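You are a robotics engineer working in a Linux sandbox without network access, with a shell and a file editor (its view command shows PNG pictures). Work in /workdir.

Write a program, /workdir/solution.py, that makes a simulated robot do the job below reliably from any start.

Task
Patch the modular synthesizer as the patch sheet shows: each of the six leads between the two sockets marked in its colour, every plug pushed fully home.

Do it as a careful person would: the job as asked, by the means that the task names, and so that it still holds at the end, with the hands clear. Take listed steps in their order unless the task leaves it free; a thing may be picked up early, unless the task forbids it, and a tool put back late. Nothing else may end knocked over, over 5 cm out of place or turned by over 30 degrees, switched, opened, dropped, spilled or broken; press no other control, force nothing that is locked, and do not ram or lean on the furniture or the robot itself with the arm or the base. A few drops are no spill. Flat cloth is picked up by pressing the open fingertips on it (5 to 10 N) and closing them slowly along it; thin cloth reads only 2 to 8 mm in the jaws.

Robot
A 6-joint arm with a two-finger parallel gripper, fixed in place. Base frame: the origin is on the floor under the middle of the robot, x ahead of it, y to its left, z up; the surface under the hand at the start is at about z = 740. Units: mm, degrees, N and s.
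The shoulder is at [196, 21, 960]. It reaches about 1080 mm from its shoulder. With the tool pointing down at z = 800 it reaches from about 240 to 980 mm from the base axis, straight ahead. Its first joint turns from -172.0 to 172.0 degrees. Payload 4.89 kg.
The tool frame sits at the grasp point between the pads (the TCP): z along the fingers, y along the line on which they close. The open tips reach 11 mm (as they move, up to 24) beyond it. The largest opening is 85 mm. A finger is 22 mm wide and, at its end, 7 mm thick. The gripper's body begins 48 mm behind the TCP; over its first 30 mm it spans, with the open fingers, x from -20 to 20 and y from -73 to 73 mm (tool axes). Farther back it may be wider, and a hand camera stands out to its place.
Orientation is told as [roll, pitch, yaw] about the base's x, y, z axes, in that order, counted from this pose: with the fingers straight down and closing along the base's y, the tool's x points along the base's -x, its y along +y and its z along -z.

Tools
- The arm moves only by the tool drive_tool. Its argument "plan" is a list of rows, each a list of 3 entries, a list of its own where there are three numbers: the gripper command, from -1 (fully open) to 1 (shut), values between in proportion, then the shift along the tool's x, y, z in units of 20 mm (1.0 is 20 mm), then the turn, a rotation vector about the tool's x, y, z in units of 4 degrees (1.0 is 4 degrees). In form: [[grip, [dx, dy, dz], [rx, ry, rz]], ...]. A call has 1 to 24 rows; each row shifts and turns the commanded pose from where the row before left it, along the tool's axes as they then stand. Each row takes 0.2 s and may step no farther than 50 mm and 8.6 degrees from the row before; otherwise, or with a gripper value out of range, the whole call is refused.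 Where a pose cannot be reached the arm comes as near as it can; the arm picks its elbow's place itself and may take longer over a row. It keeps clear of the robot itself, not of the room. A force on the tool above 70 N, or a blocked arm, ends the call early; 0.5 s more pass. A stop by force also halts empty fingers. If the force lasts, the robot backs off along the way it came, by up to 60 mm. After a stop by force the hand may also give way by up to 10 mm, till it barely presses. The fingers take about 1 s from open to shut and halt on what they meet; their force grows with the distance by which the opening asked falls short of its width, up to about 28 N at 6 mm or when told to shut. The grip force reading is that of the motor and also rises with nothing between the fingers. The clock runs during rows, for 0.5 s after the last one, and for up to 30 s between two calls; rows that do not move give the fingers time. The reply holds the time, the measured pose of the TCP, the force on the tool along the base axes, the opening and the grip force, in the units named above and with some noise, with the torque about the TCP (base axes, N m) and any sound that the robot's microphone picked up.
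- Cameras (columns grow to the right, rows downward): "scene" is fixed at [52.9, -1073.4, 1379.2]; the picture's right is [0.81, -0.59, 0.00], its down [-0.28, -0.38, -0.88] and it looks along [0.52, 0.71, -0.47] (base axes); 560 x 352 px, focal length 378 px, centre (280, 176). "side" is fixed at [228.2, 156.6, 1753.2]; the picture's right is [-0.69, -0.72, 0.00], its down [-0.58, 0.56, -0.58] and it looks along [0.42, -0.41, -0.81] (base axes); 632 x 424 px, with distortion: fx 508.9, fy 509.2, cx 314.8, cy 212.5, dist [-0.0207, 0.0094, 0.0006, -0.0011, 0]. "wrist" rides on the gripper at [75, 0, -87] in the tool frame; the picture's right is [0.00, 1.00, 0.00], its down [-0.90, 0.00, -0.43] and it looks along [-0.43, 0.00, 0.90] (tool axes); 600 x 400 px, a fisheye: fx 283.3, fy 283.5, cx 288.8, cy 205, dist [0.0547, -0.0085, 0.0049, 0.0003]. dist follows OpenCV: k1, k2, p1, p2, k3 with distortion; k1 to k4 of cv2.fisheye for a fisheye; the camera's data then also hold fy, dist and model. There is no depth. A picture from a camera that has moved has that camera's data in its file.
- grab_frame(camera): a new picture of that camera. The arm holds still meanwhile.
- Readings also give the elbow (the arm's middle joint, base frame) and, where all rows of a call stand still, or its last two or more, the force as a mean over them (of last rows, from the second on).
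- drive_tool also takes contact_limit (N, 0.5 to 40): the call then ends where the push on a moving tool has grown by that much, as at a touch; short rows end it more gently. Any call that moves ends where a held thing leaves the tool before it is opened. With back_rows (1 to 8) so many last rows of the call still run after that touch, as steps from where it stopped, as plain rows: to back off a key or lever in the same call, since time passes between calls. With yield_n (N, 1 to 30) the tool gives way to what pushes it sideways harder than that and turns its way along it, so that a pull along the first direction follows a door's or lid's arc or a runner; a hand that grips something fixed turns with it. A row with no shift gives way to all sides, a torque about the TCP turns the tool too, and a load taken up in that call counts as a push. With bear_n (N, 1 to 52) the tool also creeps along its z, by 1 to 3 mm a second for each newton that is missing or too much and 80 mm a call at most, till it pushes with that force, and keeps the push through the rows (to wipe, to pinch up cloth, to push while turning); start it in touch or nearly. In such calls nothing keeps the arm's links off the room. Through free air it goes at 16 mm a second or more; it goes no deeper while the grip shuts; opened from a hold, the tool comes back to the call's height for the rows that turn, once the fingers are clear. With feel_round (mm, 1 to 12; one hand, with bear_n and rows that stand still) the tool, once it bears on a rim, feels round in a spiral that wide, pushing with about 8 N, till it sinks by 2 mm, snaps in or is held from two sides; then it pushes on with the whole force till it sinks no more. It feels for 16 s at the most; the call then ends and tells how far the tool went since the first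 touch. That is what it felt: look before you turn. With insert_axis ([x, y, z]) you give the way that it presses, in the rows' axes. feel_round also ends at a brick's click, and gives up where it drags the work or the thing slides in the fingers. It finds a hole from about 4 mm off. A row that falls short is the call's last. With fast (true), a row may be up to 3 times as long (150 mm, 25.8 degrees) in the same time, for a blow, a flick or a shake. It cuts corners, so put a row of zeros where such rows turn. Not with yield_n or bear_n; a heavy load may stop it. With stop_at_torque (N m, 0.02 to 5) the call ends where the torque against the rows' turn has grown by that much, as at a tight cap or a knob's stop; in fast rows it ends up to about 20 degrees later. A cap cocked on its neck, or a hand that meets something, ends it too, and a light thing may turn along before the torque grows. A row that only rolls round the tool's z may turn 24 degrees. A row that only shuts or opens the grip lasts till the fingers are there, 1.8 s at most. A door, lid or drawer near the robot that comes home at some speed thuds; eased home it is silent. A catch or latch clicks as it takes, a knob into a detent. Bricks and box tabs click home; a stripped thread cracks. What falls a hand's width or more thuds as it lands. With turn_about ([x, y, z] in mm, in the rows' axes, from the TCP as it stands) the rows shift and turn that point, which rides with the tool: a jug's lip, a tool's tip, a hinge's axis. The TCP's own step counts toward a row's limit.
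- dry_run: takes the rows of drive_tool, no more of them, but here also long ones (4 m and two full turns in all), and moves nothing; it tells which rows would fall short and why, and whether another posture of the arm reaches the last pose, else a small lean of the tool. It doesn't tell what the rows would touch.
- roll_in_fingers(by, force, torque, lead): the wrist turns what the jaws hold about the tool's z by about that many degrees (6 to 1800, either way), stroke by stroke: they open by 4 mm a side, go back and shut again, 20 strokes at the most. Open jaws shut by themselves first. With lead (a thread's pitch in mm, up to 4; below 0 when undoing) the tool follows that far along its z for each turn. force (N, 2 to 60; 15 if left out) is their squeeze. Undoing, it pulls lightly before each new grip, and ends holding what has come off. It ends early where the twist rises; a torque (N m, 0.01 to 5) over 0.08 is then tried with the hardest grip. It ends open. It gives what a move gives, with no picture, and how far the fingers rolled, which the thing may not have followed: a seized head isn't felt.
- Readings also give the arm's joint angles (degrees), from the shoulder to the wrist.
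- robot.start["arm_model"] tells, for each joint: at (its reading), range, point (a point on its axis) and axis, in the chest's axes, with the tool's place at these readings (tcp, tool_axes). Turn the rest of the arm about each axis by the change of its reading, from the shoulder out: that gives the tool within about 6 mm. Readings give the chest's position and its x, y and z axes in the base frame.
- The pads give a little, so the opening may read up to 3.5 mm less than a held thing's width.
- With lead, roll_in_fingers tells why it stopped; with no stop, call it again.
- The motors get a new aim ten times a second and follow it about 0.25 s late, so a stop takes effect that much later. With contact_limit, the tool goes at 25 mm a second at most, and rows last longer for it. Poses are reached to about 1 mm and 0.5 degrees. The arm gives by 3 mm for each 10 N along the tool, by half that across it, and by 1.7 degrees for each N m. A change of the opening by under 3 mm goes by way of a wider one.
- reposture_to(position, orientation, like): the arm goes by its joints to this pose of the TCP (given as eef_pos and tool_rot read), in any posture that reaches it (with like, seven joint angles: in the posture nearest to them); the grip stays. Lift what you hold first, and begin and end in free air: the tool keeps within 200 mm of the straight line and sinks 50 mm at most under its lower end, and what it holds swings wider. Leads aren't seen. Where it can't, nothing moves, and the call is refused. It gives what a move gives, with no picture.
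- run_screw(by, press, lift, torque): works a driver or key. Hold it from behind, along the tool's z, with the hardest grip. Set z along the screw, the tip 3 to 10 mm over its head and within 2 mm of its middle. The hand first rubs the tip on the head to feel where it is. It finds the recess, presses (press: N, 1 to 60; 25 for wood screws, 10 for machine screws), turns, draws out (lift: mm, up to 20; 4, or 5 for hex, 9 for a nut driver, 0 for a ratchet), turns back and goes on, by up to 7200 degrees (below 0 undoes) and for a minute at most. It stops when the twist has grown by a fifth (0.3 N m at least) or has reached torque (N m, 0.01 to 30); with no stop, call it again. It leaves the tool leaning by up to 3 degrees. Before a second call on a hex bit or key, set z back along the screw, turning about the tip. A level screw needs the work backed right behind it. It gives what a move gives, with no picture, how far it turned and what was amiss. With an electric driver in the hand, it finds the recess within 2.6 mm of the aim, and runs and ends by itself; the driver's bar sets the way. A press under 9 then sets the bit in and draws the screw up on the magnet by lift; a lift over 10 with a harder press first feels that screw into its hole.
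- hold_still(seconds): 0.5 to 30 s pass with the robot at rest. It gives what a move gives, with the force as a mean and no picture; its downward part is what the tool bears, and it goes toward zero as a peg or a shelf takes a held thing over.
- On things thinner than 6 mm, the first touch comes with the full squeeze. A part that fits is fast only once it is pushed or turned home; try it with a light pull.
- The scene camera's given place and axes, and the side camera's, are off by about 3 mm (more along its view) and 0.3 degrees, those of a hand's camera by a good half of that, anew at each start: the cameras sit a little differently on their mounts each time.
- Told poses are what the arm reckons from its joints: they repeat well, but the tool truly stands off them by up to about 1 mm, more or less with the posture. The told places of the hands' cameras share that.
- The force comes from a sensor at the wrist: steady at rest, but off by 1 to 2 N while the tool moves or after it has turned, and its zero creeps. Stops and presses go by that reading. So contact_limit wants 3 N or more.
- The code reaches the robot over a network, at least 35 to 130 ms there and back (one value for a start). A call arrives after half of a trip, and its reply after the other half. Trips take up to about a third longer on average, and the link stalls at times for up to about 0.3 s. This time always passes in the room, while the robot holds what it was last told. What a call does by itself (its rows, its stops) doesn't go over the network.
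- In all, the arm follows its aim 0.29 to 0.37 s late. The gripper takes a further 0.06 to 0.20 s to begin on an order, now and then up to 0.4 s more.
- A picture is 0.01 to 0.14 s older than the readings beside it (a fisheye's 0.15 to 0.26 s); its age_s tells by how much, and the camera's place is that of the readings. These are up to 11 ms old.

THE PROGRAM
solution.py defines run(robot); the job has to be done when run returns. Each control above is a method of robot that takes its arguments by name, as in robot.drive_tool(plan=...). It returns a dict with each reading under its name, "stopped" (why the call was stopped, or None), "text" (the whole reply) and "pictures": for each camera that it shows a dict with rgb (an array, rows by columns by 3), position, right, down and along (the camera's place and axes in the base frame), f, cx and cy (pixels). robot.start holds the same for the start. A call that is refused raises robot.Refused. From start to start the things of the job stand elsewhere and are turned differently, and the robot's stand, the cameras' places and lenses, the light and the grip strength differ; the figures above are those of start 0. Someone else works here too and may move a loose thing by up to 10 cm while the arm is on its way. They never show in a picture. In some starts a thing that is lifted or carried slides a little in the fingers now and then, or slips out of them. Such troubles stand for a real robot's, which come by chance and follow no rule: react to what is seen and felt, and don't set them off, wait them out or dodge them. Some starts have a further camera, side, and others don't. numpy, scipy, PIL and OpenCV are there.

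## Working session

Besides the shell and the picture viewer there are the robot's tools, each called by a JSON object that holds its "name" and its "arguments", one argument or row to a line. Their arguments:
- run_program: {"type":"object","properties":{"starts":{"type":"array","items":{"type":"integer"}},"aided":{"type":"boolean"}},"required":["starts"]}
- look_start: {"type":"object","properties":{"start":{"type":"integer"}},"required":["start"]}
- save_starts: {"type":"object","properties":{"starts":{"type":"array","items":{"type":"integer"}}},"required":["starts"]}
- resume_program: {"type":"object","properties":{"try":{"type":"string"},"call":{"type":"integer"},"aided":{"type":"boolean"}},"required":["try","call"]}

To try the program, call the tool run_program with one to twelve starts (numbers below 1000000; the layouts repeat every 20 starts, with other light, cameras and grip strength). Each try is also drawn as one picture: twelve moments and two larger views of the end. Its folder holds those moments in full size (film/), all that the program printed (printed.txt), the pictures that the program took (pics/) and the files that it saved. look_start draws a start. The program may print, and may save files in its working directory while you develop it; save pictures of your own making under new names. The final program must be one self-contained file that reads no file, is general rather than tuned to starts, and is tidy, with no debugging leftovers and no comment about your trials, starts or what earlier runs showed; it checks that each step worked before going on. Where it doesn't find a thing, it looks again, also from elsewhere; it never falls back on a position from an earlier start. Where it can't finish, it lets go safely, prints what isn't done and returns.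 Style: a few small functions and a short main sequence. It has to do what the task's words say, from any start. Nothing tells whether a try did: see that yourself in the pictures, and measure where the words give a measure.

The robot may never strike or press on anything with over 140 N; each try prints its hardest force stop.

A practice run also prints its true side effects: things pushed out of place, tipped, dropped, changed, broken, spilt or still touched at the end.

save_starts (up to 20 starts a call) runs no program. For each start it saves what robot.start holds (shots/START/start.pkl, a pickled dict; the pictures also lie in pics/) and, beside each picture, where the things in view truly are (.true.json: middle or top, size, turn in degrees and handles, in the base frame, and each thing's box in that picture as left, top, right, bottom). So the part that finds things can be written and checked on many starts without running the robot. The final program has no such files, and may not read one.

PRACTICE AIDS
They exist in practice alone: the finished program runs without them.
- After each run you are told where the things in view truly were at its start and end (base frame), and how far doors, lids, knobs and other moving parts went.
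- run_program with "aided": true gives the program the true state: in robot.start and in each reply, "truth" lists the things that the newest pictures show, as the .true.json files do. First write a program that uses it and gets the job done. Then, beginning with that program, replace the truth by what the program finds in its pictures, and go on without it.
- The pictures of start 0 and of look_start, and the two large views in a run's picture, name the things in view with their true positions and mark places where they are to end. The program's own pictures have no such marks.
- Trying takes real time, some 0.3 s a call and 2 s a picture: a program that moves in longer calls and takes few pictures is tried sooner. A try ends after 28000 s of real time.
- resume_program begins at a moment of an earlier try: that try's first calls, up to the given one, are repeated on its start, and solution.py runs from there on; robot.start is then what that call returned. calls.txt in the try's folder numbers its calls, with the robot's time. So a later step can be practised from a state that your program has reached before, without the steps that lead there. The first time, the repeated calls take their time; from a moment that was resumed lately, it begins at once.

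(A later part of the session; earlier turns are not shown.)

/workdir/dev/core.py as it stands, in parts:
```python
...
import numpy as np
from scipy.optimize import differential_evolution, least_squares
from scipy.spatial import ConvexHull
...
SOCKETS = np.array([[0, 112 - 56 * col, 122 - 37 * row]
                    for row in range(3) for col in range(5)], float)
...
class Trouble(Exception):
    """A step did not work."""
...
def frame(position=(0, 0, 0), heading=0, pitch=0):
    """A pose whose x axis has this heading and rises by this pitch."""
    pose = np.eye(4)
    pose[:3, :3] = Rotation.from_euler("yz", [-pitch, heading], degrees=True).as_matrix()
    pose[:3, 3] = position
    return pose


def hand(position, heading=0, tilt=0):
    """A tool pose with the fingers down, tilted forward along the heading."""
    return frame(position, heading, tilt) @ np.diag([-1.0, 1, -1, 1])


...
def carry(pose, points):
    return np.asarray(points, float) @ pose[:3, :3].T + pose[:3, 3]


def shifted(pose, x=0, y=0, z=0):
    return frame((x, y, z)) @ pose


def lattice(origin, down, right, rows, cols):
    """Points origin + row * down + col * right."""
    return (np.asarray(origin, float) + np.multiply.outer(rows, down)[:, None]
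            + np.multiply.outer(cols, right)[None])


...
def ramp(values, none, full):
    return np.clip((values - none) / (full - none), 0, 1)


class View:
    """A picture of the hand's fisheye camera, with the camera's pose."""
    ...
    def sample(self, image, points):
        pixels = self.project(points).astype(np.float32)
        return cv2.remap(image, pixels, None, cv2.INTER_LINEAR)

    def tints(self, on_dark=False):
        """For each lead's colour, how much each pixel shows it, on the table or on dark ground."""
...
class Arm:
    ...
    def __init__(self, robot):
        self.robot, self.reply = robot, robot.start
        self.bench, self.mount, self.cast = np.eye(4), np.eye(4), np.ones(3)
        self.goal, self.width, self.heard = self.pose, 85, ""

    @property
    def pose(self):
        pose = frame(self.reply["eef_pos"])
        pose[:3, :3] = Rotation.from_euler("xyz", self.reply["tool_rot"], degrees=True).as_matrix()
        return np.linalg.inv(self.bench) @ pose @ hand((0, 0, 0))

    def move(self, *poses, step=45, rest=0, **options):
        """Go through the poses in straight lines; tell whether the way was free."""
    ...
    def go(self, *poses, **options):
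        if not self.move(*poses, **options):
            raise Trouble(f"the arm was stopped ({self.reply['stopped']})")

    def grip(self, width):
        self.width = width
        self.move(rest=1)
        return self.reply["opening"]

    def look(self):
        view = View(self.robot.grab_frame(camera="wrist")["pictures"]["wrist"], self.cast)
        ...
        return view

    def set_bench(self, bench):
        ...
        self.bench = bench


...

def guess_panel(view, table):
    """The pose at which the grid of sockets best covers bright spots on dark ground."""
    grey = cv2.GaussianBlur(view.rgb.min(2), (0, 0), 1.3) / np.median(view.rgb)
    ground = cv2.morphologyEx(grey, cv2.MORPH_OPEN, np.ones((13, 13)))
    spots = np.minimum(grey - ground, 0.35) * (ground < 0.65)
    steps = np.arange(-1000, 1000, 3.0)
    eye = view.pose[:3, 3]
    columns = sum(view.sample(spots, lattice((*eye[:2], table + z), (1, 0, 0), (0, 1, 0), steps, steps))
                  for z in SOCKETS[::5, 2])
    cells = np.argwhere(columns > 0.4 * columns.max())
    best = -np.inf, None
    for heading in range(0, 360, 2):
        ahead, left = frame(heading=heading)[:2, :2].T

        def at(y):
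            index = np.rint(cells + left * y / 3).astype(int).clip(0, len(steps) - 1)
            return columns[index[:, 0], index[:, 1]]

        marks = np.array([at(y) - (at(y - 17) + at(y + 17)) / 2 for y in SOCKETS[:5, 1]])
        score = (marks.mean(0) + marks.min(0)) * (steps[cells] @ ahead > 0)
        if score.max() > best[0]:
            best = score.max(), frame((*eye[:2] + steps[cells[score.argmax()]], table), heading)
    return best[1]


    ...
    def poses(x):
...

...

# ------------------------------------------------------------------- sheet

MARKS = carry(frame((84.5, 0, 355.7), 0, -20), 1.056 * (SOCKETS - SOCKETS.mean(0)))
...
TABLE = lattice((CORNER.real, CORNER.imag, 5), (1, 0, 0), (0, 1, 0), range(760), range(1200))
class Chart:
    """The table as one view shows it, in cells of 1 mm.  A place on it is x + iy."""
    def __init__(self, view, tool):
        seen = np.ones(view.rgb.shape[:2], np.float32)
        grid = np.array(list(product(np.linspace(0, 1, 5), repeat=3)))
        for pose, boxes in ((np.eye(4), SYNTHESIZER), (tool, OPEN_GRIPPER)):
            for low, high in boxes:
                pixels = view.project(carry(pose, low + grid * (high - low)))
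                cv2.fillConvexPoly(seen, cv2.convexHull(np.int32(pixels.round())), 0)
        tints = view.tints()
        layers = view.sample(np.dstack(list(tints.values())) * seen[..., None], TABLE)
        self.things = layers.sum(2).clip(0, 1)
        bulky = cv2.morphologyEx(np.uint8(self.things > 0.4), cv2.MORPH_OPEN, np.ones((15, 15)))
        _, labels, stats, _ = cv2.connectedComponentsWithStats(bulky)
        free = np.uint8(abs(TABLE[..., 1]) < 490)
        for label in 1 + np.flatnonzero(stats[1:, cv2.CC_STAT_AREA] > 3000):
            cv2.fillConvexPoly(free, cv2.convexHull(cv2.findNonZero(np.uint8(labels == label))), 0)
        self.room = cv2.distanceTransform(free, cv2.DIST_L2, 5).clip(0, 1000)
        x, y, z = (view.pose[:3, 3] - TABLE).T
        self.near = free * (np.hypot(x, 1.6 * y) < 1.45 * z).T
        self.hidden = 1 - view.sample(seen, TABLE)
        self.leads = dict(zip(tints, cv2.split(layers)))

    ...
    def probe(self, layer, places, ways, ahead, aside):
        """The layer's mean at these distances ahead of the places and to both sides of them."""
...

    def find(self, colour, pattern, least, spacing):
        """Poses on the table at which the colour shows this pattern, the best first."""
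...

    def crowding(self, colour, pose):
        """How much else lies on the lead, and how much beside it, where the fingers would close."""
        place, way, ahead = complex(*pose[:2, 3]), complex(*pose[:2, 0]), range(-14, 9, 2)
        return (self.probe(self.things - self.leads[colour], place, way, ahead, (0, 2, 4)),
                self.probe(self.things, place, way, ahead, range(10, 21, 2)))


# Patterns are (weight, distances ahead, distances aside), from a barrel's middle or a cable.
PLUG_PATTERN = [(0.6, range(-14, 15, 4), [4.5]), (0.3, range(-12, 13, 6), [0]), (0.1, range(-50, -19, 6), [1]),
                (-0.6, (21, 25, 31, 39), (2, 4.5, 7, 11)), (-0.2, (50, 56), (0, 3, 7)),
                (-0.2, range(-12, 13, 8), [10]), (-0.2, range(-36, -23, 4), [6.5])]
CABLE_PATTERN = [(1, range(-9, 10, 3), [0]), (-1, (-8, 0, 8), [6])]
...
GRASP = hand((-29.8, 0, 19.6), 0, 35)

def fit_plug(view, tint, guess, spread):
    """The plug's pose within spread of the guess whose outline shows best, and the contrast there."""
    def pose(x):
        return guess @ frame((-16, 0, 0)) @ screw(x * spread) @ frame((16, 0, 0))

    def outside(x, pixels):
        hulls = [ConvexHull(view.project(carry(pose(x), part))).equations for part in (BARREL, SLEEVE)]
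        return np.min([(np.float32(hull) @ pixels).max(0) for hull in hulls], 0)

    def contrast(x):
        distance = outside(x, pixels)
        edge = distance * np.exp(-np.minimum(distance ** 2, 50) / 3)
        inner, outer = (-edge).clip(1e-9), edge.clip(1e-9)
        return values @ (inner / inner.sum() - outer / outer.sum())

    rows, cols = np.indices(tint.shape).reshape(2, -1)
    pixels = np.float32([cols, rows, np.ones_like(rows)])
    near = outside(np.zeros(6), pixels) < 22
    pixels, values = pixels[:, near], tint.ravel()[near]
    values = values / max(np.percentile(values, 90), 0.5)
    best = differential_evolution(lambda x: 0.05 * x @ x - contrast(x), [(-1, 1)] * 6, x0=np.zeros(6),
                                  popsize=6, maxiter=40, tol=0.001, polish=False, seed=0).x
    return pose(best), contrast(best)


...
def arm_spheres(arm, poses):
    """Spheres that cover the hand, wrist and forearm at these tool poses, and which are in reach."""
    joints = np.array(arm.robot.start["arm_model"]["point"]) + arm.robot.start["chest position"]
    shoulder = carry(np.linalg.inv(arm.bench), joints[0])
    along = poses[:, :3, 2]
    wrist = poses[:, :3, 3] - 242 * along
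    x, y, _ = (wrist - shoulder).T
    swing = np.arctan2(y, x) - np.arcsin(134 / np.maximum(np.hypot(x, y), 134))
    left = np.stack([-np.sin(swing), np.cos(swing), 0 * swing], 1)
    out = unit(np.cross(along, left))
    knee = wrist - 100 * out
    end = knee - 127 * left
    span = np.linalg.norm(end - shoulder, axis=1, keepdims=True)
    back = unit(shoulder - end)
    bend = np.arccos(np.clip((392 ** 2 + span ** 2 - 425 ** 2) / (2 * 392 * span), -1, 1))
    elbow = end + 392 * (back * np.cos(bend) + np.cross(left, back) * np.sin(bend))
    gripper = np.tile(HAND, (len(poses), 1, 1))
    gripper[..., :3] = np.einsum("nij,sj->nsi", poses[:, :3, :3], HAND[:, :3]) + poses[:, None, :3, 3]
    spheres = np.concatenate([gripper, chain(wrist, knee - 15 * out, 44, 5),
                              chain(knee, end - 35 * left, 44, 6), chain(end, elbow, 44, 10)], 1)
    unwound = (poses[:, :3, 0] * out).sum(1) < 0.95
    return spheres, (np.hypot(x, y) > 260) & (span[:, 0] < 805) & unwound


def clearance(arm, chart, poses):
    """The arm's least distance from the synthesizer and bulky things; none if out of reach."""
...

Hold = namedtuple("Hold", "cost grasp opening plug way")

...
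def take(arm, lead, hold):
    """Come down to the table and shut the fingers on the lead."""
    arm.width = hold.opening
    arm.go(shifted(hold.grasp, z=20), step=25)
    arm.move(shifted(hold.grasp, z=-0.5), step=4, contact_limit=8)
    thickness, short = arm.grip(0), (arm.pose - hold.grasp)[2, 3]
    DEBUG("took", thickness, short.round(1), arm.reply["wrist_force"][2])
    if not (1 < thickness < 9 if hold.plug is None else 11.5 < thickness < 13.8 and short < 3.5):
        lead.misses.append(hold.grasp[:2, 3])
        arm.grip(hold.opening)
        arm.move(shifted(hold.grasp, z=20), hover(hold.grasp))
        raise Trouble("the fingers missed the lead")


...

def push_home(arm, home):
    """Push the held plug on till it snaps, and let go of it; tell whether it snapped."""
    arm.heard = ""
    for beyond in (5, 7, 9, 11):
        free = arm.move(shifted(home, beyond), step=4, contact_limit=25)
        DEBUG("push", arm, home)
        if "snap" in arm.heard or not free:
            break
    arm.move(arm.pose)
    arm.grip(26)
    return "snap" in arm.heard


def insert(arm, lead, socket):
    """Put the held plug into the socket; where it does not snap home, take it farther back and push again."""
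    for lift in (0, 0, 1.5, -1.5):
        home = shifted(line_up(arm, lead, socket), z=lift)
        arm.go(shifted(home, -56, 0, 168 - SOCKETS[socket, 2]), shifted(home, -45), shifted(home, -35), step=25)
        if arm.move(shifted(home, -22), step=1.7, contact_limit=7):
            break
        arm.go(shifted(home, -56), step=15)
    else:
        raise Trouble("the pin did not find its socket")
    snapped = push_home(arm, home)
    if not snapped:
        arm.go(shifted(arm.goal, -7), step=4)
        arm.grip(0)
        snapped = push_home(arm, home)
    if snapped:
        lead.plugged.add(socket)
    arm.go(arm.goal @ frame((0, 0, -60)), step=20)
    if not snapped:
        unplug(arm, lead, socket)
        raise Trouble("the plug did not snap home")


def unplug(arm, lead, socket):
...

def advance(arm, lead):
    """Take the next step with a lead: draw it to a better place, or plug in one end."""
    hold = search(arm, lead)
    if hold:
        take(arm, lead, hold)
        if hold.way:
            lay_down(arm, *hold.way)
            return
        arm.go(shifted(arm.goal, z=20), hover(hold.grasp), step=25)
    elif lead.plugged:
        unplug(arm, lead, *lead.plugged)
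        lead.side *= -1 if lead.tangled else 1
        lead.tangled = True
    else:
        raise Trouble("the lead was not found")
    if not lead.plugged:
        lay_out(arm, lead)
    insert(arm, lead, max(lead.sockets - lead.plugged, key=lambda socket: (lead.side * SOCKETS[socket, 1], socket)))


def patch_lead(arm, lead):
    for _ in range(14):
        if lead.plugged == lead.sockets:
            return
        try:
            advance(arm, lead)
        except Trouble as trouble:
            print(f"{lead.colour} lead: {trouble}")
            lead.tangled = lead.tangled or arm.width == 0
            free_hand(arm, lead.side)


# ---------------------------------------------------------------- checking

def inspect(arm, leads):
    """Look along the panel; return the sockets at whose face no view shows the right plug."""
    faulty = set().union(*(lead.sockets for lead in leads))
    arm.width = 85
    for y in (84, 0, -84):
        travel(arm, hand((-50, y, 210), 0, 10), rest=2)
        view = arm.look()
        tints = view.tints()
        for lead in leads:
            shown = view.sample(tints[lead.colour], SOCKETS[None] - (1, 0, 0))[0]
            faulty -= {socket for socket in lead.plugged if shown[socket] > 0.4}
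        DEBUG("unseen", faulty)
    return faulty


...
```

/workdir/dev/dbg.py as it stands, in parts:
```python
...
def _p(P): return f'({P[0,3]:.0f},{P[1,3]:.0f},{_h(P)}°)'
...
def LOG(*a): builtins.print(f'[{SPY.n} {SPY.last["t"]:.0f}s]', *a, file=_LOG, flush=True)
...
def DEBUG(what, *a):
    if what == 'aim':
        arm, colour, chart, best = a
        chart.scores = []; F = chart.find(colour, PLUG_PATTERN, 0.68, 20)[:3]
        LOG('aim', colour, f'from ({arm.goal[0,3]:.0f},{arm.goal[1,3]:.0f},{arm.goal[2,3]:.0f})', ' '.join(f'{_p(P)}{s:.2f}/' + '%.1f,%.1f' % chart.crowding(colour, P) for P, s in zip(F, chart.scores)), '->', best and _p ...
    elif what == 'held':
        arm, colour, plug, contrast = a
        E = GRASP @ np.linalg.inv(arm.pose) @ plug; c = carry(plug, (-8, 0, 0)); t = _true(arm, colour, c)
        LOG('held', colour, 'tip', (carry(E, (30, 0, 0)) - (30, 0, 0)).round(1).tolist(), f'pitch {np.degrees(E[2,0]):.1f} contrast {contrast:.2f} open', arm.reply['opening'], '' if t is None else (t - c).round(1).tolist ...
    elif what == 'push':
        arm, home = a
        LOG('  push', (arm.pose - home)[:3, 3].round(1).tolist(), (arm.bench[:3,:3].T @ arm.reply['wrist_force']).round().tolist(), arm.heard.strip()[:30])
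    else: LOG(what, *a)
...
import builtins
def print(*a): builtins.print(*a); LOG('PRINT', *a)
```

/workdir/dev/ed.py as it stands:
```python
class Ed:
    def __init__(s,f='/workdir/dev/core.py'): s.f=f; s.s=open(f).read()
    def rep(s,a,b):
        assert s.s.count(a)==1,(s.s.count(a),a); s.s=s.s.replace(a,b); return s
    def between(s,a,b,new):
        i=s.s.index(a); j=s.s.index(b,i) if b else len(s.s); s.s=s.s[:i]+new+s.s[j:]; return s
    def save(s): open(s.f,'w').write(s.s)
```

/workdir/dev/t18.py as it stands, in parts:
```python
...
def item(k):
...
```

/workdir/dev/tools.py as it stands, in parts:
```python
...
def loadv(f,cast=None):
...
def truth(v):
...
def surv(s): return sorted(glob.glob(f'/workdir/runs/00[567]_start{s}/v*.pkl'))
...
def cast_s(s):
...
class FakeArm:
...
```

```bash
cd /workdir/dev && cp core.py core_v2.py && python3 - <<'E'
from ed import Ed
e=Ed()
e.rep("from scipy.optimize import differential_evolution, least_squares","from scipy.optimize import differential_evolution, least_squares, minimize")
e.rep('''        self.goal, self.width, self.heard = self.pose, 85, ""
''','''        self.goal, self.width, self.heard = self.pose, 85, ""
        self.face = None    # how the panel looks from the survey pose
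        self.berth = None   # where the thing in the hand can be put down
''')
e.rep('''# ------------------------------------------------------------------- sheet
''','''def panel_shift(view, face):
    """How far the panel has moved over the table since its face looked so."""
    def detail(patch, blur):
        patch = np.log(patch.clip(10, 3 * np.median(patch)))
        return cv2.GaussianBlur(patch, (0, 0), blur) - cv2.blur(patch, (8 * blur + 1,) * 2)

    def unlikeness(x, blur, wanted):
        patch = view.sample(view.rgb, carry(frame((*x[:2], 0), x[2]), FACE))
        return -cv2.matchTemplate(detail(patch, blur), wanted, cv2.TM_CCOEFF_NORMED).item()

    x = differential_evolution(unlikeness, [(-110, 110), (-110, 110), (-30, 30)], (4, detail(face, 4)),
                               x0=np.zeros(3), maxiter=25, polish=False, seed=0).x
    x = minimize(unlikeness, x, (1, detail(face, 1)), "Nelder-Mead",
                 options={"initial_simplex": x + 2 * np.eye(4, 3), "xatol": 0.02}).x
    DEBUG("shift", x.round(2), round(-unlikeness(x, 1, detail(face, 1)), 2))
    return frame((*x[:2], 0), x[2])


# ------------------------------------------------------------------- sheet
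''')
e.rep('''def guess_panel(view, table):''','''FACE = lattice((0, -135, 25), (0, 0, 1.5), (0, 1.5, 0), range(116), range(181))


def guess_panel(view, table):''')
e.between("    def crowding","# Patterns are",'''    def crowding(self, colour, pose, radius, opening):
        """A cost for what lies on a lead of this radius, under the fingers beside it, and round about."""
        place, way, edge = complex(*pose[:2, 3]), complex(*pose[:2, 0]), radius + 3.5
        over = self.probe(self.things - self.leads[colour], place, way, range(-20, 9, 2), (0, 3))
        beside = self.probe(self.things, place, way, range(-14, 9, 3), np.linspace(edge, opening / 2 + 6, 5))
        about = self.probe(self.things, place, way, range(-48, 49, 4), (edge + 1, edge + 4))
        return 200 * max(over, 0) + 60 * beside + 15 * about


''')
e.rep('''def fit_plug(view, tint, guess, spread):''','''def fit_plug(view, colour, guess, spread):''')
e.rep('''    rows, cols = np.indices(tint.shape).reshape(2, -1)
''','''    tint = view.tints(on_dark=True)[colour]
    rows, cols = np.indices(tint.shape).reshape(2, -1)
''')
e.rep('''    unwound = (poses[:, :3, 0] * out).sum(1) < 0.95
''','''    unwound = ((poses[:, :3, 0] * out).sum(1) < 0.95) & (poses[:, 1, 1] > -0.87)
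''')
e.between('Hold = namedtuple','def push_home','''Hold = namedtuple("Hold", "cost grasp opening plug for_plugging")


class Lead:
    """What is known of one lead."""

    def __init__(self, colour, sockets):
        self.colour, self.sockets, self.plugged = colour, sockets, set()
        self.side = 1        # it is laid out to the left (1) or to the right (-1)
        self.landings = []   # headings along which it has been laid out
        self.misses = []     # places at which it could not be taken

    def next_socket(self, side):
        return max(self.sockets - self.plugged, key=lambda socket: (side * SOCKETS[socket, 1], socket))


def aloof(pose):
    """The nearest pose in the free space before the panel."""
    return shifted(pose, min(0, -120 - pose[0, 3]), 0, max(0, 190 - pose[2, 3]))


def travel(arm, pose, **options):
    """Go to a pose; if it is far, facing ahead through the free space before the panel."""
    way = [aloof(arm.goal), aloof(pose)]
    if pose[:3, 1] @ arm.goal[:3, 1] < -0.5 or pose[1, 1] + arm.goal[1, 1] < 0 > pose[0, 1] * arm.goal[0, 1]:
        way.insert(1, hand((way[0] + way[1])[:3, 3] / 2, 0, 20))
    elif np.linalg.norm(pose[:2, 3] - arm.goal[:2, 3]) < 80:
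        way = []
    arm.go(*way, pose, **options)


def survey(arm):
    """Follow the panel if it has moved, and chart the table before it."""
    arm.width = 85
    for _ in range(4):
        travel(arm, hand((-160, 0, 320)), rest=3)
        view = arm.look()
        if arm.face is None:
            arm.face = view.sample(view.rgb, FACE)
        shift = panel_shift(view, arm.face)
        if abs(carry(shift, SOCKETS) - SOCKETS).max() < 1.2:
            return Chart(view, arm.pose)
        arm.set_bench(arm.bench @ shift)
    raise Trouble("the panel has moved and was not found again")


def hover(grasp):
    """The pose from which the hand comes down to a grasp: above it and away from the sheet."""
    x, y = grasp[:2, 3]
    return shifted(grasp, 0, np.sign(y) * np.clip(290 - abs(y), 0, 50) * ramp(x, -60, 0), 135)


def is_over(arm, grasp):
    change = np.linalg.inv(arm.goal) @ hover(grasp)
    return np.linalg.norm(change[:3, 3]) < 25 and np.trace(change) > 3.85


def plugging_holds(chart, colour, middle):
    """Holds on a plug with which it can be plugged in."""
    for skew in (0, 10, -10, 20, -20):
        turned, opening = middle @ frame((0, 0, 6.5), skew), 18 + abs(skew) / 2
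        cost = chart.crowding(colour, turned, 6.5, opening) + abs(skew) / 10 + abs(middle[1, 3]) / 100
        yield Hold(cost, turned @ frame((16, 0, 0)) @ GRASP, opening, middle @ frame((16, 0, 6.5)), True)


def lifting_holds(chart, colour, spot, to_plug):
    """Holds on a plug, or on cable this far from one, by which the lead can be laid elsewhere."""
    radius, plug = (2, None) if to_plug else (6.5, spot @ frame((16, 0, 6.5)))
    for heading, skew in product((0, 180), (0, 22, -22, 45, -45)):
        turned, opening = spot @ frame(heading=heading + skew), 18 + abs(skew) * (0.35 if to_plug else 0.7)
        cost = 20 + chart.crowding(colour, turned, radius, opening) + abs(skew) / 15 + to_plug / 30
        for tilt in (0, 15, 30, 45):
            grasp = turned @ hand((-11 + tilt / 4, 0, 0), 0, tilt) @ frame((-11, 0, -24))
            yield Hold(cost + tilt / 40 - turned[0, 0] / 2, grasp, opening, plug, False)


def holds(chart, lead):
    """All holds on a lead; it is only laid elsewhere while both plugs are loose."""
    plugs = chart.find(lead.colour, PLUG_PATTERN, 0.73, 15)[:2 - len(lead.plugged)]
    for middle in plugs:
        yield from plugging_holds(chart, lead.colour, middle)
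    for spot in [] if lead.plugged else plugs + chart.find(lead.colour, CABLE_PATTERN, 0.5, 12):
        to_plug = min((np.linalg.norm((spot - middle)[:3, 3]) for middle in plugs), default=200)
        if not 0 < to_plug < 45:
            yield from lifting_holds(chart, lead.colour, spot, to_plug)


def choose_hold(arm, chart, lead, loyalty):
    """The best hold that the arm gets at, favouring those right under the hand."""
    def misses(hold):
        return sum(np.linalg.norm(hold.grasp[:2, 3] - place) < 18 for place in lead.misses)

    def accessible(grasp):
        return clearance(arm, chart, [grasp, *np.linspace(shifted(grasp, z=20), hover(grasp), 4)]) > 6

    options = [hold for hold in holds(chart, lead) if hold.cost < 50 and misses(hold) < 2]
    options.sort(key=lambda hold: hold.cost + 8 * misses(hold) - loyalty * is_over(arm, hold.grasp))
    return next((hold for hold in options if accessible(hold.grasp)), None)


def aim(arm, lead):
    """Hover over the best hold in sight, and return it as seen from there."""
    wanted = None
    for loyalty in (3, 3, 6, 12, 24):
        view = arm.look()
        chart = Chart(view, arm.pose)
        hold = choose_hold(arm, chart, lead, loyalty)
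        DEBUG("aim", arm, lead.colour, chart, hold)
        if hold is None:
            break
        wanted = hold
        if not is_over(arm, hold.grasp):
            travel(arm, hover(hold.grasp), rest=2)
        elif hold.plug is None:
            return hold
        else:
            plug, contrast = fit_plug(view, lead.colour, hold.plug @ frame((-3, 0, 0)), (12, 4, 0, 0, 0, 8))
            if contrast > 0.26:
                return hold._replace(grasp=plug @ np.linalg.inv(hold.plug) @ hold.grasp)
            DEBUG("faint", round(contrast, 2))
            lead.misses.append(hold.grasp[:2, 3])
    if wanted:
        lead.misses.append(wanted.grasp[:2, 3])


def search(arm, lead, chart):
    """Look over the table for a hold on a lead, first on the side where the chart shows it."""
    side = 1 if (chart.leads[lead.colour] * chart.near * TABLE[..., 1]).sum() > 0 else -1
    for x, y, z in ((-120, 270, 320), (-160, 0, 320), (-120, -270, 320), (-20, 330, 280), (-20, -330, 280)):
        travel(arm, hand((x, y * side, z)), rest=2)
        hold = aim(arm, lead)
        if hold:
            return hold


def take(arm, lead, hold):
    """Come down to the table, shut the fingers on the lead and raise it."""
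    arm.width = hold.opening
    arm.go(shifted(hold.grasp, z=20), step=25)
    arm.move(shifted(hold.grasp, z=-0.5), step=4, contact_limit=8)
    arm.berth = hold.grasp
    lead.misses.append(hold.grasp[:2, 3])
    thickness, short = arm.grip(0), (arm.pose - hold.grasp)[2, 3]
    DEBUG("took", thickness, short.round(1), arm.reply["wrist_force"][2])
    if not (1 < thickness < 9 if hold.plug is None else 11.5 < thickness < 13.8 and short < 4.8):
        raise Trouble("the fingers missed the lead")
    draw(arm, shifted(hold.grasp, z=20), hover(hold.grasp))


def draw(arm, *poses):
    """Carry a lead so gently that the arm stops if it is caught somewhere."""
    if not arm.move(*poses, contact_limit=6):
        raise Trouble("the lead was caught or slipped away")


def free_hand(arm):
    """Put down what the hand holds, and open it."""
    if arm.width > 0:
        return
    place = arm.berth
    if arm.reply["opening"] > 2 and np.linalg.norm((arm.goal - place)[:3, 3]) > 25:
        way = [hover(place)] if arm.goal[2, 3] > hover(place)[2, 3] else []
        arm.move(*way, shifted(place, z=20), shifted(place, z=3), contact_limit=6)
    arm.grip(max(22, arm.reply["opening"] + 6))
    if arm.goal[2, 3] < 130:
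        arm.move(shifted(arm.goal, z=20), hover(arm.goal), step=25)


# ------------------------------------------------------------- plugging in

def before(socket, side):
    """The pose before the panel from which a plug goes to its socket."""
    return frame((-56, np.clip(SOCKETS[socket, 1] + 28 * side, -84, 84), 168)) @ GRASP


def spare_place(side):
    return hand((-230, -40 * side, 28), -80 * side, 35)


def choose_landing(arm, lead, chart):
    """The heading along which a lead's hanging end finds most room, and the pose in which it touches down."""
    litter = chart.things + chart.hidden - chart.leads[lead.colour]
    options = []
    for side, angle in product((1, -1), range(70, 151, 10)):
        y = before(lead.next_socket(side), side)[1, 3]
        line = frame((-150, y, 0), side * angle)
        touch = hand(carry(line, (280, 0, 390)) + (60, 0, 0), 0, 20)
        cost = 100 * chart.probe(litter, complex(-150, y), complex(*line[:2, 0]), range(110, 250, 4), range(2, 50, 4))
        cost += abs(angle - 110) / 20 - side * y / 60 + sum(4 * ramp(abs(side * angle - old), 40, 0) for old in lead.landings)
        blocked = clearance(arm, chart, [touch, shifted(touch, z=110), line @ frame((180, 0, 6.5)) @ GRASP]) < 15
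        options.append((blocked, cost, side * angle, touch))
    return min(options)[2:]


def lay_out(arm, lead, chart):
    """Lift a loose lead till it hangs clear of the others, and set its far plug down on free table."""
    heading, touch = choose_landing(arm, lead, chart)
    DEBUG("landing", heading)
    x, y, _ = aloof(arm.goal)[:3, 3]
    draw(arm, hand((x, y, 300), 0, 20), hand((-130, y, 500), 0, 20))
    lead.side, lead.misses = np.sign(heading), []
    lead.landings.append(heading)
    arm.berth = spare_place(lead.side)
    arm.go(hand((-130, touch[1, 3], 500), 0, 20), shifted(touch, z=110), step=25, rest=8)
    arm.go(touch, step=15)


def line_up(arm, lead, socket):
    """See how the plug sits in the fingers; return the tool's pose with the plug home."""
    arm.go(before(socket, lead.side), step=15, rest=2)
    plug, contrast = fit_plug(arm.look(), lead.colour, arm.pose @ np.linalg.inv(GRASP), (0, 3, 8, 0, 20, 2))
    DEBUG("held", arm, lead.colour, plug, contrast)
    if contrast < 0.24 or abs(plug[2, 0]) > 0.2 or not 11.5 < arm.reply["opening"] < 13.8:
        raise Trouble("the plug sits badly in the fingers")
    return frame(SOCKETS[socket]) @ np.linalg.inv(plug) @ arm.pose


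''')
e.rep('''shifted(home, -45), shifted(home, -35), step=25)''','''shifted(home, -42), step=25)''')
e.rep('''    arm.grip(0)
    lead.plugged.discard(socket)
''','''    arm.grip(0)
    arm.berth = spare_place(lead.side)
    lead.plugged.discard(socket)
''')
e.between("def advance","# ---------------------------------------------------------------- checking",'''def advance(arm, lead):
    """Take the next step with a lead: plug in one end, or lay it where that can be done."""
    chart = survey(arm)
    hold = search(arm, lead, chart)
    if hold:
        take(arm, lead, hold)
    elif lead.plugged:
        unplug(arm, lead, *lead.plugged)
    else:
        raise Trouble("no hold on the lead was found")
    if lead.plugged:
        draw(arm, aloof(arm.goal), before(lead.next_socket(lead.side), lead.side))
    else:
        lay_out(arm, lead, chart)
    if hold is None or hold.for_plugging:
        insert(arm, lead, lead.next_socket(lead.side))


def patch_lead(arm, lead):
    for _ in range(10):
        if lead.plugged == lead.sockets:
            return
        try:
            advance(arm, lead)
        except Trouble as trouble:
            print(f"{lead.colour} lead: {trouble}")
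        free_hand(arm)


''')
e.rep('''        tints = view.tints()
        for lead in leads:''','''        tints = view.tints(on_dark=True)
        for lead in leads:''')
e.save()
e=Ed('/workdir/dev/dbg.py')
e.rep("""f'{_p(P)}{s:.2f}/' + '%.1f,%.1f' % chart.crowding(colour, P) for""","""f'{_p(P)}{s:.2f}' for""")
e.rep("""(' CABLE' if best.plug is None else ' TURN' if best.way else ''))""","""(' CABLE' if best.plug is None else '' if best.for_plugging else ' TURN') + f' c{best.cost:.0f}')""")
e.rep("0.68, 20)","0.7, 15)")
e.rep("def print(*a): builtins.print(*a); LOG('PRINT', *a)","""_N = [0]
def print(*a):
    LOG('PRINT', *a); _N[0] += 1
    if ' lead: ' not in a[0]: builtins.print(*a, f'({_N[0] - 1} troubles)')
    elif _N[0] > 9: raise Trouble('debug: too many troubles')""")
e.save()
E
cat > t26.py <<'E'
from tools import *
import core,re
core.DEBUG=lambda *a:print('  ',*a[1:],end='')
P={'white': {8, 4}, 'red': {0, 1}, 'orange': {9, 12}, 'yellow': {6, 7}, 'green': {2, 3}, 'blue': {5, 13}}
np.set_printoptions(precision=2,suppress=True,linewidth=200)
for run in ('012_start8','012_start17','012_start0','011_start6'):
    v=loadv(f'runs/{run}/v004.pkl'); w=loadv(f'runs/{run}/v012.pkl'); v=View(v.d['pic'],w.d['cast']); v.pose=np.linalg.inv(w.d['bench'])@v.told@w.d['mount']; face=v.sample(v.rgb,FACE)
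    N=[int(m) for m in re.findall(r'\[(\d+) \d+s\] aim \w+ from \(-1[56]\d,-?\d,3\d\d\)',open(f'runs/{run}/log.txt').read())]
    for n in N[::max(1,len(N)//5)]:
        v=loadv(f'runs/{run}/v{n:03d}.pkl'); t0=time.time(); print(run,n,end=''); S=panel_shift(v,face)
        print([(carry(np.linalg.inv(S),t[1])).round(1).tolist() for t in truth(v) if t[0]=='blue'],round(time.time()-t0,1))
for f in ['012_start0/v379','012_start0/v381','012_start0/v383','012_start0/v004','012_start8/v004','012_start17/v004','012_start10/v004']:
    v=loadv(f'runs/{f}.pkl'); t=v.tints(True); print(np.array([v.sample(t[c],SOCKETS[None]-(1,0,0))[0,s] for c in P for s in P[c]]))
for s in range(20):
    v=loadv(surv(s)[-1]); a=FakeArm(s,v); print(carry(np.linalg.inv(a.bench),np.array(a.start['arm_model']['point'][0])+a.start['chest position'])[:2].round(),end='')
E
cd ..; python3 dev/t26.py
```

```text
012_start8 234   [-0.02  0.24 -0.02] 0.56[[-6.8, -57.4, 48.4], [-7.0, 109.7, 85.4]] 10.4
012_start8 357   [-58.1   46.28 -26.72] 0.11[[-6.0, -13.7, 48.4], [-6.0, 153.6, 85.4]] 10.9
012_start8 455   [-83.57  -5.14 -26.48] 0.12[[-6.2, 43.7, 48.4], [-5.4, 211.0, 85.4]] 10.2
012_start17 566   [-2.29  0.36 -0.36] 0.61[[-8.4, 112.8, 84.8], [-7.3, -55.2, 47.8]] 9.0
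012_start17 852   [-17.08 -42.25   5.36] 0.42[[-9.4, 112.9, 84.8], [-12.2, -55.6, 53.8]] 10.7
012_start17 888   [33.01 21.83 -6.59] 0.09[[-122.3, -65.0, 84.8], [-162.8, -228.8, 54.8]] 10.6
012_start17 908   [-76.34  24.58 -11.17] 0.12[[-8.9, -56.1, 84.8], [-36.3, -222.5, 54.8]] 10.5
012_start17 928   [32.36 23.67 -5.3 ] 0.09[[-122.9, -64.0, 84.8], [-167.1, -226.8, 54.8]] 10.7
012_start17 948   [-80.84  26.02 -13.25] 0.1[[-2.2, -56.8, 84.8], [-23.4, -224.1, 54.8]] 10.8
012_start0 170   [0.22 0.05 0.  ] 0.65[[-8.3, 112.2, 85.4], [-7.9, -55.1, 48.4]] 10.2
012_start0 470   [-0.66  1.3  -0.5 ] 0.53[[-8.3, 111.9, 85.4], [-7.5, -55.4, 48.4]] 9.9
012_start0 538   [-0.39  1.08 -0.46] 0.53[[-8.5, 112.2, 85.4], [-7.8, -55.1, 48.4]] 9.9
012_start0 608   [ -1.13 -55.69  -0.57] 0.39[[-8.5, 168.9, 85.4], [-7.5, 1.6, 48.4]] 8.9
012_start0 673   [-0.32  1.08 -0.52] 0.53[[-8.7, 112.1, 85.4], [-7.8, -55.2, 48.4]] 9.2
012_start0 738   [-0.45  0.94 -0.44] 0.53[[-8.4, 112.3, 85.4], [-7.8, -55.0, 48.4]] 9.8
012_start0 824   [-0.36  1.06 -0.48] 0.51[[-8.6, 112.2, 85.4], [-7.8, -55.1, 48.4]] 9.4
011_start6 139   [ 0.13  0.15 -0.04] 0.65[[-7.9, -54.8, 46.9], [-7.9, 112.2, 83.9]] 11.3
011_start6 241   [ 0.33  0.11 -0.01] 0.57[[-8.1, -54.7, 46.9], [-8.0, 112.3, 83.9]] 12.2
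011_start6 282   [ 0.18  0.09 -0.04] 0.59[[-8.0, -54.7, 46.9], [-7.9, 112.3, 83.9]] 9.9
011_start6 329   [0.37 0.25 0.02] 0.58[[-8.2, -54.9, 46.9], [-8.0, 112.1, 83.9]] 10.7
011_start6 388   [ 0.01 -0.04 -0.01] 0.59[[-7.8, -54.6, 46.9], [-7.7, 112.4, 83.9]] 10.6
[0.72 1.   0.72 0.89 0.84 0.68 0.   0.67 0.53 0.48 0.45 0.  ]
[0.68 1.19 0.46 0.44 0.9  0.   0.59 0.   0.51 0.55 0.34 0.56]
[0.34 1.27 0.34 0.32 0.   0.71 0.68 0.41 0.23 0.34 0.   0.43]
[0.71 0.77 0.01 0.02 0.05 0.05 0.   0.   0.   0.   0.   0.  ]
[0.42 0.36 0.   0.   0.   0.   0.   0.   0.01 0.   0.   0.  ]
[0.49 0.47 0.01 0.   0.02 0.   0.   0.   0.   0.   0.   0.  ]
[0.47 0.38 0.03 0.01 0.04 0.   0.   0.   0.   0.   0.   0.  ]
[-545.  351.][-726.  150.][-574.   69.][-591.   42.][-620.  205.][-574.  345.][-815.   14.][-668.  221.][-711.  200.][-567.  309.][-619.  186.][-657.  234.][-699.   59.][-711.   91.][-638.  188.][-601.  228.][-592.  295.][-696.  116.][-671.  172.][-796.   72.]
```

```bash
cd /workdir/dev && python3 - <<'E'
from ed import Ed
e=Ed()
e.between("def panel_shift","# ------------------------------------------------------------------- sheet",'''def panel_face(view, shift=(0, 0, 0), step=1.5, half_width=135):
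    """The detail on the panel's face, if the panel has moved by this shift (x, y, turn)."""
    face = lattice((0, 0, 0), (0, 0, 1), (0, 1, 0), np.arange(25, 200, step), np.arange(-half_width, half_width, step))
    patch = view.sample(view.rgb, carry(frame((*shift[:2], 0), shift[2]), face))
    patch = cv2.GaussianBlur(np.log(patch.clip(10, 3 * np.median(patch) + 10)), (0, 0), 1)
    return patch - cv2.blur(patch, (9, 9))


def panel_shift(view, first):
    """How far the panel has moved over the table since the first view."""
    def unlikeness(shift):
        return -cv2.matchTemplate(panel_face(view, shift), fine, cv2.TM_CCOEFF_NORMED).item()

    def slide(x, turn):
        match = cv2.matchTemplate(panel_face(view, (x, 0, turn), 3, 255), coarse, cv2.TM_CCOEFF_NORMED)
        return match.max(), *carry(frame((x, 0, 0), turn), (0, 3 * match.argmax() - 120, 0))[:2], turn

    fine, coarse = panel_face(first), panel_face(first, step=3)
    rough = max(slide(x, turn) for x in range(-108, 109, 6) for turn in range(-27, 28, 3))[1:]
    fits = [minimize(unlikeness, start, method="Nelder-Mead", tol=0.02,
                     options={"initial_simplex": start + 2 * np.eye(4, 3)}) for start in ((0, 0, 0), rough)]
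    x, y, turn = min(fits, key=lambda fit: fit.fun).x
    DEBUG("shift", np.round([x, y, turn], 2), [round(float(-fit.fun), 2) for fit in fits])
    return frame((x, y, 0), turn)


''')
e.rep('''FACE = lattice((0, -135, 25), (0, 0, 1.5), (0, 1.5, 0), range(116), range(181))


''','')
e.rep('''        if arm.face is None:
            arm.face = view.sample(view.rgb, FACE)
        shift = panel_shift(view, arm.face)
''','''        arm.first_survey = arm.first_survey or view
        shift = panel_shift(view, arm.first_survey)
''')
e.rep('''        self.face = None    # how the panel looks from the survey pose
        self.berth = None   # where''','''        self.first_survey = None   # the view against which the panel's place is checked
        self.berth = None          # where''')
e.rep('''            shown = view.sample(tints[lead.colour], SOCKETS[None] - (1, 0, 0))[0]
            faulty -= {socket for socket in lead.plugged if shown[socket] > 0.4}
''','''            shown = view.sample(cv2.erode(tints[lead.colour], np.ones((5, 5))), SOCKETS[None] - (3, 0, 0))[0]
            faulty -= {socket for socket in lead.plugged if shown[socket] > np.median(shown) + 0.25}
''')
e.rep("free_hand(arm, lead.side)","free_hand(arm)")
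e.save()
s=open('t26.py').read()
s=s.replace("face=v.sample(v.rgb,FACE)","face=v").replace("v.sample(t[c],SOCKETS[None]-(1,0,0))[0,s]","(lambda a:a[s]-np.median(a))(v.sample(cv2.erode(t[c],np.ones((5,5))),SOCKETS[None]-(3,0,0))[0])")
s=s[:s.index("for s in range(20)")]
open('t26.py','w').write(s)
E
cd ..; python3 dev/t26.py
```

```text
012_start8 234   [-0.02  0.31 -0.02] [0.55, 0.55][[-6.8, -57.4, 48.4], [-7.0, 109.6, 85.4]] 4.8
012_start8 357   [-59.24 -10.61  -2.84] [0.07, 0.12][[-12.7, 46.8, 48.4], [55.0, 199.7, 85.4]] 4.6
012_start8 455   [-59.76 -11.27  -2.95] [0.07, 0.11][[-12.3, 47.4, 48.4], [55.2, 200.5, 85.4]] 3.9
012_start17 566   [-2.29  0.38 -0.34] [0.6, 0.6][[-8.3, 112.8, 84.8], [-7.4, -55.2, 47.8]] 3.8
012_start17 852   [-17.15 -42.32   5.34] [0.07, 0.43][[-9.3, 112.9, 84.8], [-12.1, -55.6, 53.8]] 3.9
012_start17 888   [-106.06  -82.47  -19.53] [0.08, 0.27][[-8.5, 54.0, 84.8], [-11.3, -114.6, 54.8]] 4.4
012_start17 908   [-105.88  -82.53  -19.5 ] [0.08, 0.28][[-8.6, 54.0, 84.8], [-11.5, -114.6, 54.8]] 3.9
012_start17 928   [-105.77  -82.6   -19.48] [0.06, 0.28][[-8.7, 54.0, 84.8], [-11.7, -114.6, 54.8]] 3.2
012_start17 948   [-106.02  -82.74  -19.53] [0.08, 0.28][[-8.6, 54.3, 84.8], [-11.4, -114.4, 54.8]] 3.7
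012_start0 170   [0.25 0.05 0.  ] [0.65, 0.65][[-8.3, 112.2, 85.4], [-8.0, -55.1, 48.4]] 3.9
012_start0 470   [-0.65  1.29 -0.53] [0.52, 0.52][[-8.4, 111.9, 85.4], [-7.5, -55.4, 48.4]] 3.4
012_start0 538   [-0.39  1.01 -0.49] [0.53, 0.53][[-8.5, 112.2, 85.4], [-7.8, -55.1, 48.4]] 3.5
012_start0 608   [-0.44  1.02 -0.57] [0.53, 0.53][[-8.7, 112.2, 85.4], [-7.7, -55.1, 48.4]] 3.5
012_start0 673   [-0.32  1.15 -0.52] [0.53, 0.53][[-8.7, 112.1, 85.4], [-7.8, -55.2, 48.4]] 4.5
012_start0 738   [-0.41  0.98 -0.44] [0.52, 0.52][[-8.5, 112.3, 85.4], [-7.8, -55.0, 48.4]] 4.3
012_start0 824   [-0.36  1.07 -0.49] [0.5, 0.5][[-8.6, 112.2, 85.4], [-7.8, -55.1, 48.4]] 4.2
011_start6 139   [ 0.13  0.16 -0.04] [0.65, 0.65][[-7.9, -54.8, 46.9], [-7.9, 112.2, 83.9]] 4.5
011_start6 241   [ 0.3   0.1  -0.02] [0.57, 0.57][[-8.1, -54.7, 46.9], [-8.0, 112.3, 83.9]] 4.3
011_start6 282   [ 0.2   0.08 -0.01] [0.59, 0.59][[-8.0, -54.7, 46.9], [-7.9, 112.3, 83.9]] 4.5
011_start6 329   [0.36 0.26 0.02] [0.58, 0.58][[-8.2, -54.9, 46.9], [-8.0, 112.1, 83.9]] 4.5
011_start6 388   [ 0.   -0.03 -0.  ] [0.58, 0.58][[-7.8, -54.6, 46.9], [-7.7, 112.4, 83.9]] 4.6
[0.59 0.74 0.7  0.85 0.77 0.56 0.   0.57 0.49 0.44 0.42 0.  ]
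[0.51 0.98 0.41 0.41 0.85 0.   0.54 0.   0.51 0.54 0.   0.5 ]
[0.08 1.14 0.3  0.3  0.   0.66 0.6  0.4  0.22 0.32 0.   0.34]
[ 0.03 -0.01  0.    0.    0.    0.    0.    0.    0.    0.    0.    0.  ]
[ 0.   -0.06  0.    0.    0.    0.    0.    0.    0.    0.    0.    0.  ]
[-0.01 -0.08  0.    0.    0.    0.    0.    0.    0.    0.    0.    0.  ]
[-0.   -0.09  0.    0.    0.03  0.    0.    0.    0.    0.    0.    0.  ]
```

```bash
cd /workdir/dev && python3 - <<'E'
from ed import Ed
e=Ed()
e.rep('''    x, y, turn = min(fits, key=lambda fit: fit.fun).x
    DEBUG("shift", np.round([x, y, turn], 2), [round(float(-fit.fun), 2) for fit in fits])
    return frame((x, y, 0), turn)
''','''    best = min(fits, key=lambda fit: fit.fun)
    DEBUG("shift", np.round(best.x, 1), round(float(-best.fun), 2))
    if best.fun > -0.25:
        raise Trouble("the panel is no longer in sight")
    return frame((*best.x[:2], 0), best.x[2])
''')
e.rep('the panel has moved and was not found again','the panel does not keep its place')
e.rep('''    arm.width = 85
    for y in (84, 0, -84):''','''    survey(arm)
    for y in (84, 0, -84):''')
e.rep("np.median(shown) + 0.25","np.median(shown) + 0.2")
e.save()
E
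cat > t13.py <<'E'
from tools import *
import core
from multiprocessing import Pool
p={'red':{0,1},'green':{2,3},'yellow':{6,7},'white':{8,4},'blue':{5,13},'orange':{12,9}}
def one(s):
    f=surv(s); c=cast_s(s); t0=time.time(); out=[]
    for k,cols in ((-4,'blue white yellow'),(-1,'green red orange')):
        v=loadv(f[k],c); ch=Chart(v,v.tool); arm=FakeArm(s,v)
        for col in cols.split():
            L=Lead(col,p[col]); h=choose_hold(arm,ch,L,0)
            if h is None: out.append(col[0]+' NONE'); continue
            a=hover(h.grasp); x,y,_=aloof(a)[:3,3]; b=hand((x,y,300),0,20); d=hand((-130,y,500),0,20)
            cl=clearance(arm,ch,[*np.linspace(a,b,8),*np.linspace(b,d,3)]); choose_landing(arm,L,ch)
            out.append(col[0]+f" {'CAB' if h.plug is None else '' if h.for_plugging else 'TURN'}({h.grasp[0,3]:.0f},{h.grasp[1,3]:.0f})c{h.cost:.0f}"+(f' CL{cl:.0f}' if cl<6 else ''))
    return f'{s} '+' '.join(out)+f' {time.time()-t0:.0f}s'
if __name__=='__main__':
    with Pool(2) as q: print('\n'.join(q.map(one,range(20))))
E
cd ..; python3 dev/t13.py
```

```text
0 b (59,223)c17 w (40,319)c11 y CAB(174,313)c32 g (14,-220)c2 r (110,-289)c3 o CAB(-214,-380)c33 CL-inf 9s
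1 b CAB(13,230)c25 w CAB(76,266)c27 y (-14,344)c4 g (28,-233)c13 r CAB(100,-236)c24 o (59,-348)c4 9s
2 b (41,217)c6 w CAB(40,286)c26 y (126,393)c5 g CAB(84,-269)c27 r (6,-306)c3 o (101,-397)c9 8s
3 b (-10,226)c2 w CAB(115,325)c22 y (-90,282)c3 g (69,-225)c8 r (151,-257)c3 o (52,-373)c4 9s
4 b CAB(72,278)c26 w (59,219)c18 y CAB(64,328)c27 g (-10,-225)c4 r TURN(155,-226)c28 o (101,-370)c4 10s
5 b CAB(-104,198)c25 w (77,273)c20 y CAB(97,251)c31 g CAB(-26,-240)c22 r (126,-244)c2 o (73,-344)c4 CL-inf 10s
6 b (-100,64)c2 w (114,283)c4 y (127,423)c7 g (51,-238)c2 r (-41,-255)c13 o (0,-353)c4 8s
7 b (45,221)c11 w (111,301)c3 y (134,355)c4 g (24,-241)c7 r (145,-232)c2 o (142,-371)c14 9s
8 b CAB(117,229)c44 w (53,243)c2 y (16,395)c5 g (61,-225)c5 r TURN(155,-281)c28 o TURN(11,-348)c29 11s
9 b (51,221)c10 w CAB(88,262)c26 y (27,372)c5 g (44,-222)c4 r (68,-254)c3 o (109,-404)c4 CL-inf 10s
10 b (42,220)c4 w (-11,253)c3 y CAB(72,304)c28 g (80,-262)c3 r CAB(2,-190)c32 o CAB(76,-346)c29 11s
11 b (73,221)c10 w (94,297)c3 y (130,379)c5 g CAB(68,-214)c35 r (20,-249)c2 o (131,-315)c4 11s
12 b (0,217)c2 w CAB(93,279)c23 y (-59,395)c5 g (-103,-123)c1 r (30,-259)c3 o (82,-363)c5 11s
13 b CAB(-11,204)c24 w CAB(91,282)c27 y (-14,362)c5 g (77,-227)c8 r (90,-295)c3 o CAB(103,-371)c30 11s
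14 b (-96,164)c2 w (35,295)c3 y CAB(37,226)c27 g (-105,-179)c2 r (4,-257)c3 o (61,-368)c4 10s
15 b (-48,183)c2 w (59,253)c17 y (141,359)c13 g (-92,-156)c2 r (18,-252)c3 o (8,-341)c8 11s
16 b (20,220)c18 w (140,248)c7 y (146,363)c9 g (12,-223)c5 r (142,-253)c6 o (-58,-350)c4 CL-inf 11s
17 b (16,222)c5 w (5,315)c8 y TURN(142,270)c23 g (10,-224)c2 r TURN(135,-237)c38 o (17,-345)c4 10s
18 b CAB(6,216)c24 w CAB(52,358)c26 y (69,383)c17 g (141,-256)c3 r (-48,-199)c2 o (45,-371)c4 11s
19 b (39,222)c10 w (2,252)c3 y (-5,346)c4 g (-4,-223)c2 r (51,-259)c3 o (-44,-357)c4 7s
```

```bash
cd /workdir/dev && python3 - <<'E'
from ed import Ed
e=Ed()
e.rep("hand((-130, y, 500), 0, 20))","hand((-130, np.clip(y, -250, 250), 500), 0, 20))")
e.save()
E
sed -i 's/d=hand((-130,y,500),0,20)/d=hand((-130,np.clip(y,-250,250),500),0,20)/; s/q.map(one,range(20))/q.map(one,eval(sys.argv[1]))/' t13.py; cd ..; python3 dev/t13.py 0,5,9,16;  cat dev/core.py dev/dbg.py > solution.py; python3 -m pyflakes solution.py 2>&1 | head
```

```text
0 b (59,223)c17 w (40,319)c11 y CAB(174,313)c32 g (14,-220)c2 r (110,-289)c3 o CAB(-214,-380)c33 10s
5 b CAB(-104,198)c25 w (77,273)c20 y CAB(97,251)c31 g CAB(-26,-240)c22 r (126,-244)c2 o (73,-344)c4 11s
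9 b (51,221)c10 w CAB(88,262)c26 y (27,372)c5 g (44,-222)c4 r (68,-254)c3 o (109,-404)c4 8s
16 b (20,220)c18 w (140,248)c7 y (146,363)c9 g (12,-223)c5 r (142,-253)c6 o (-58,-350)c4 11s
python3.13: No module named pyflakes
```

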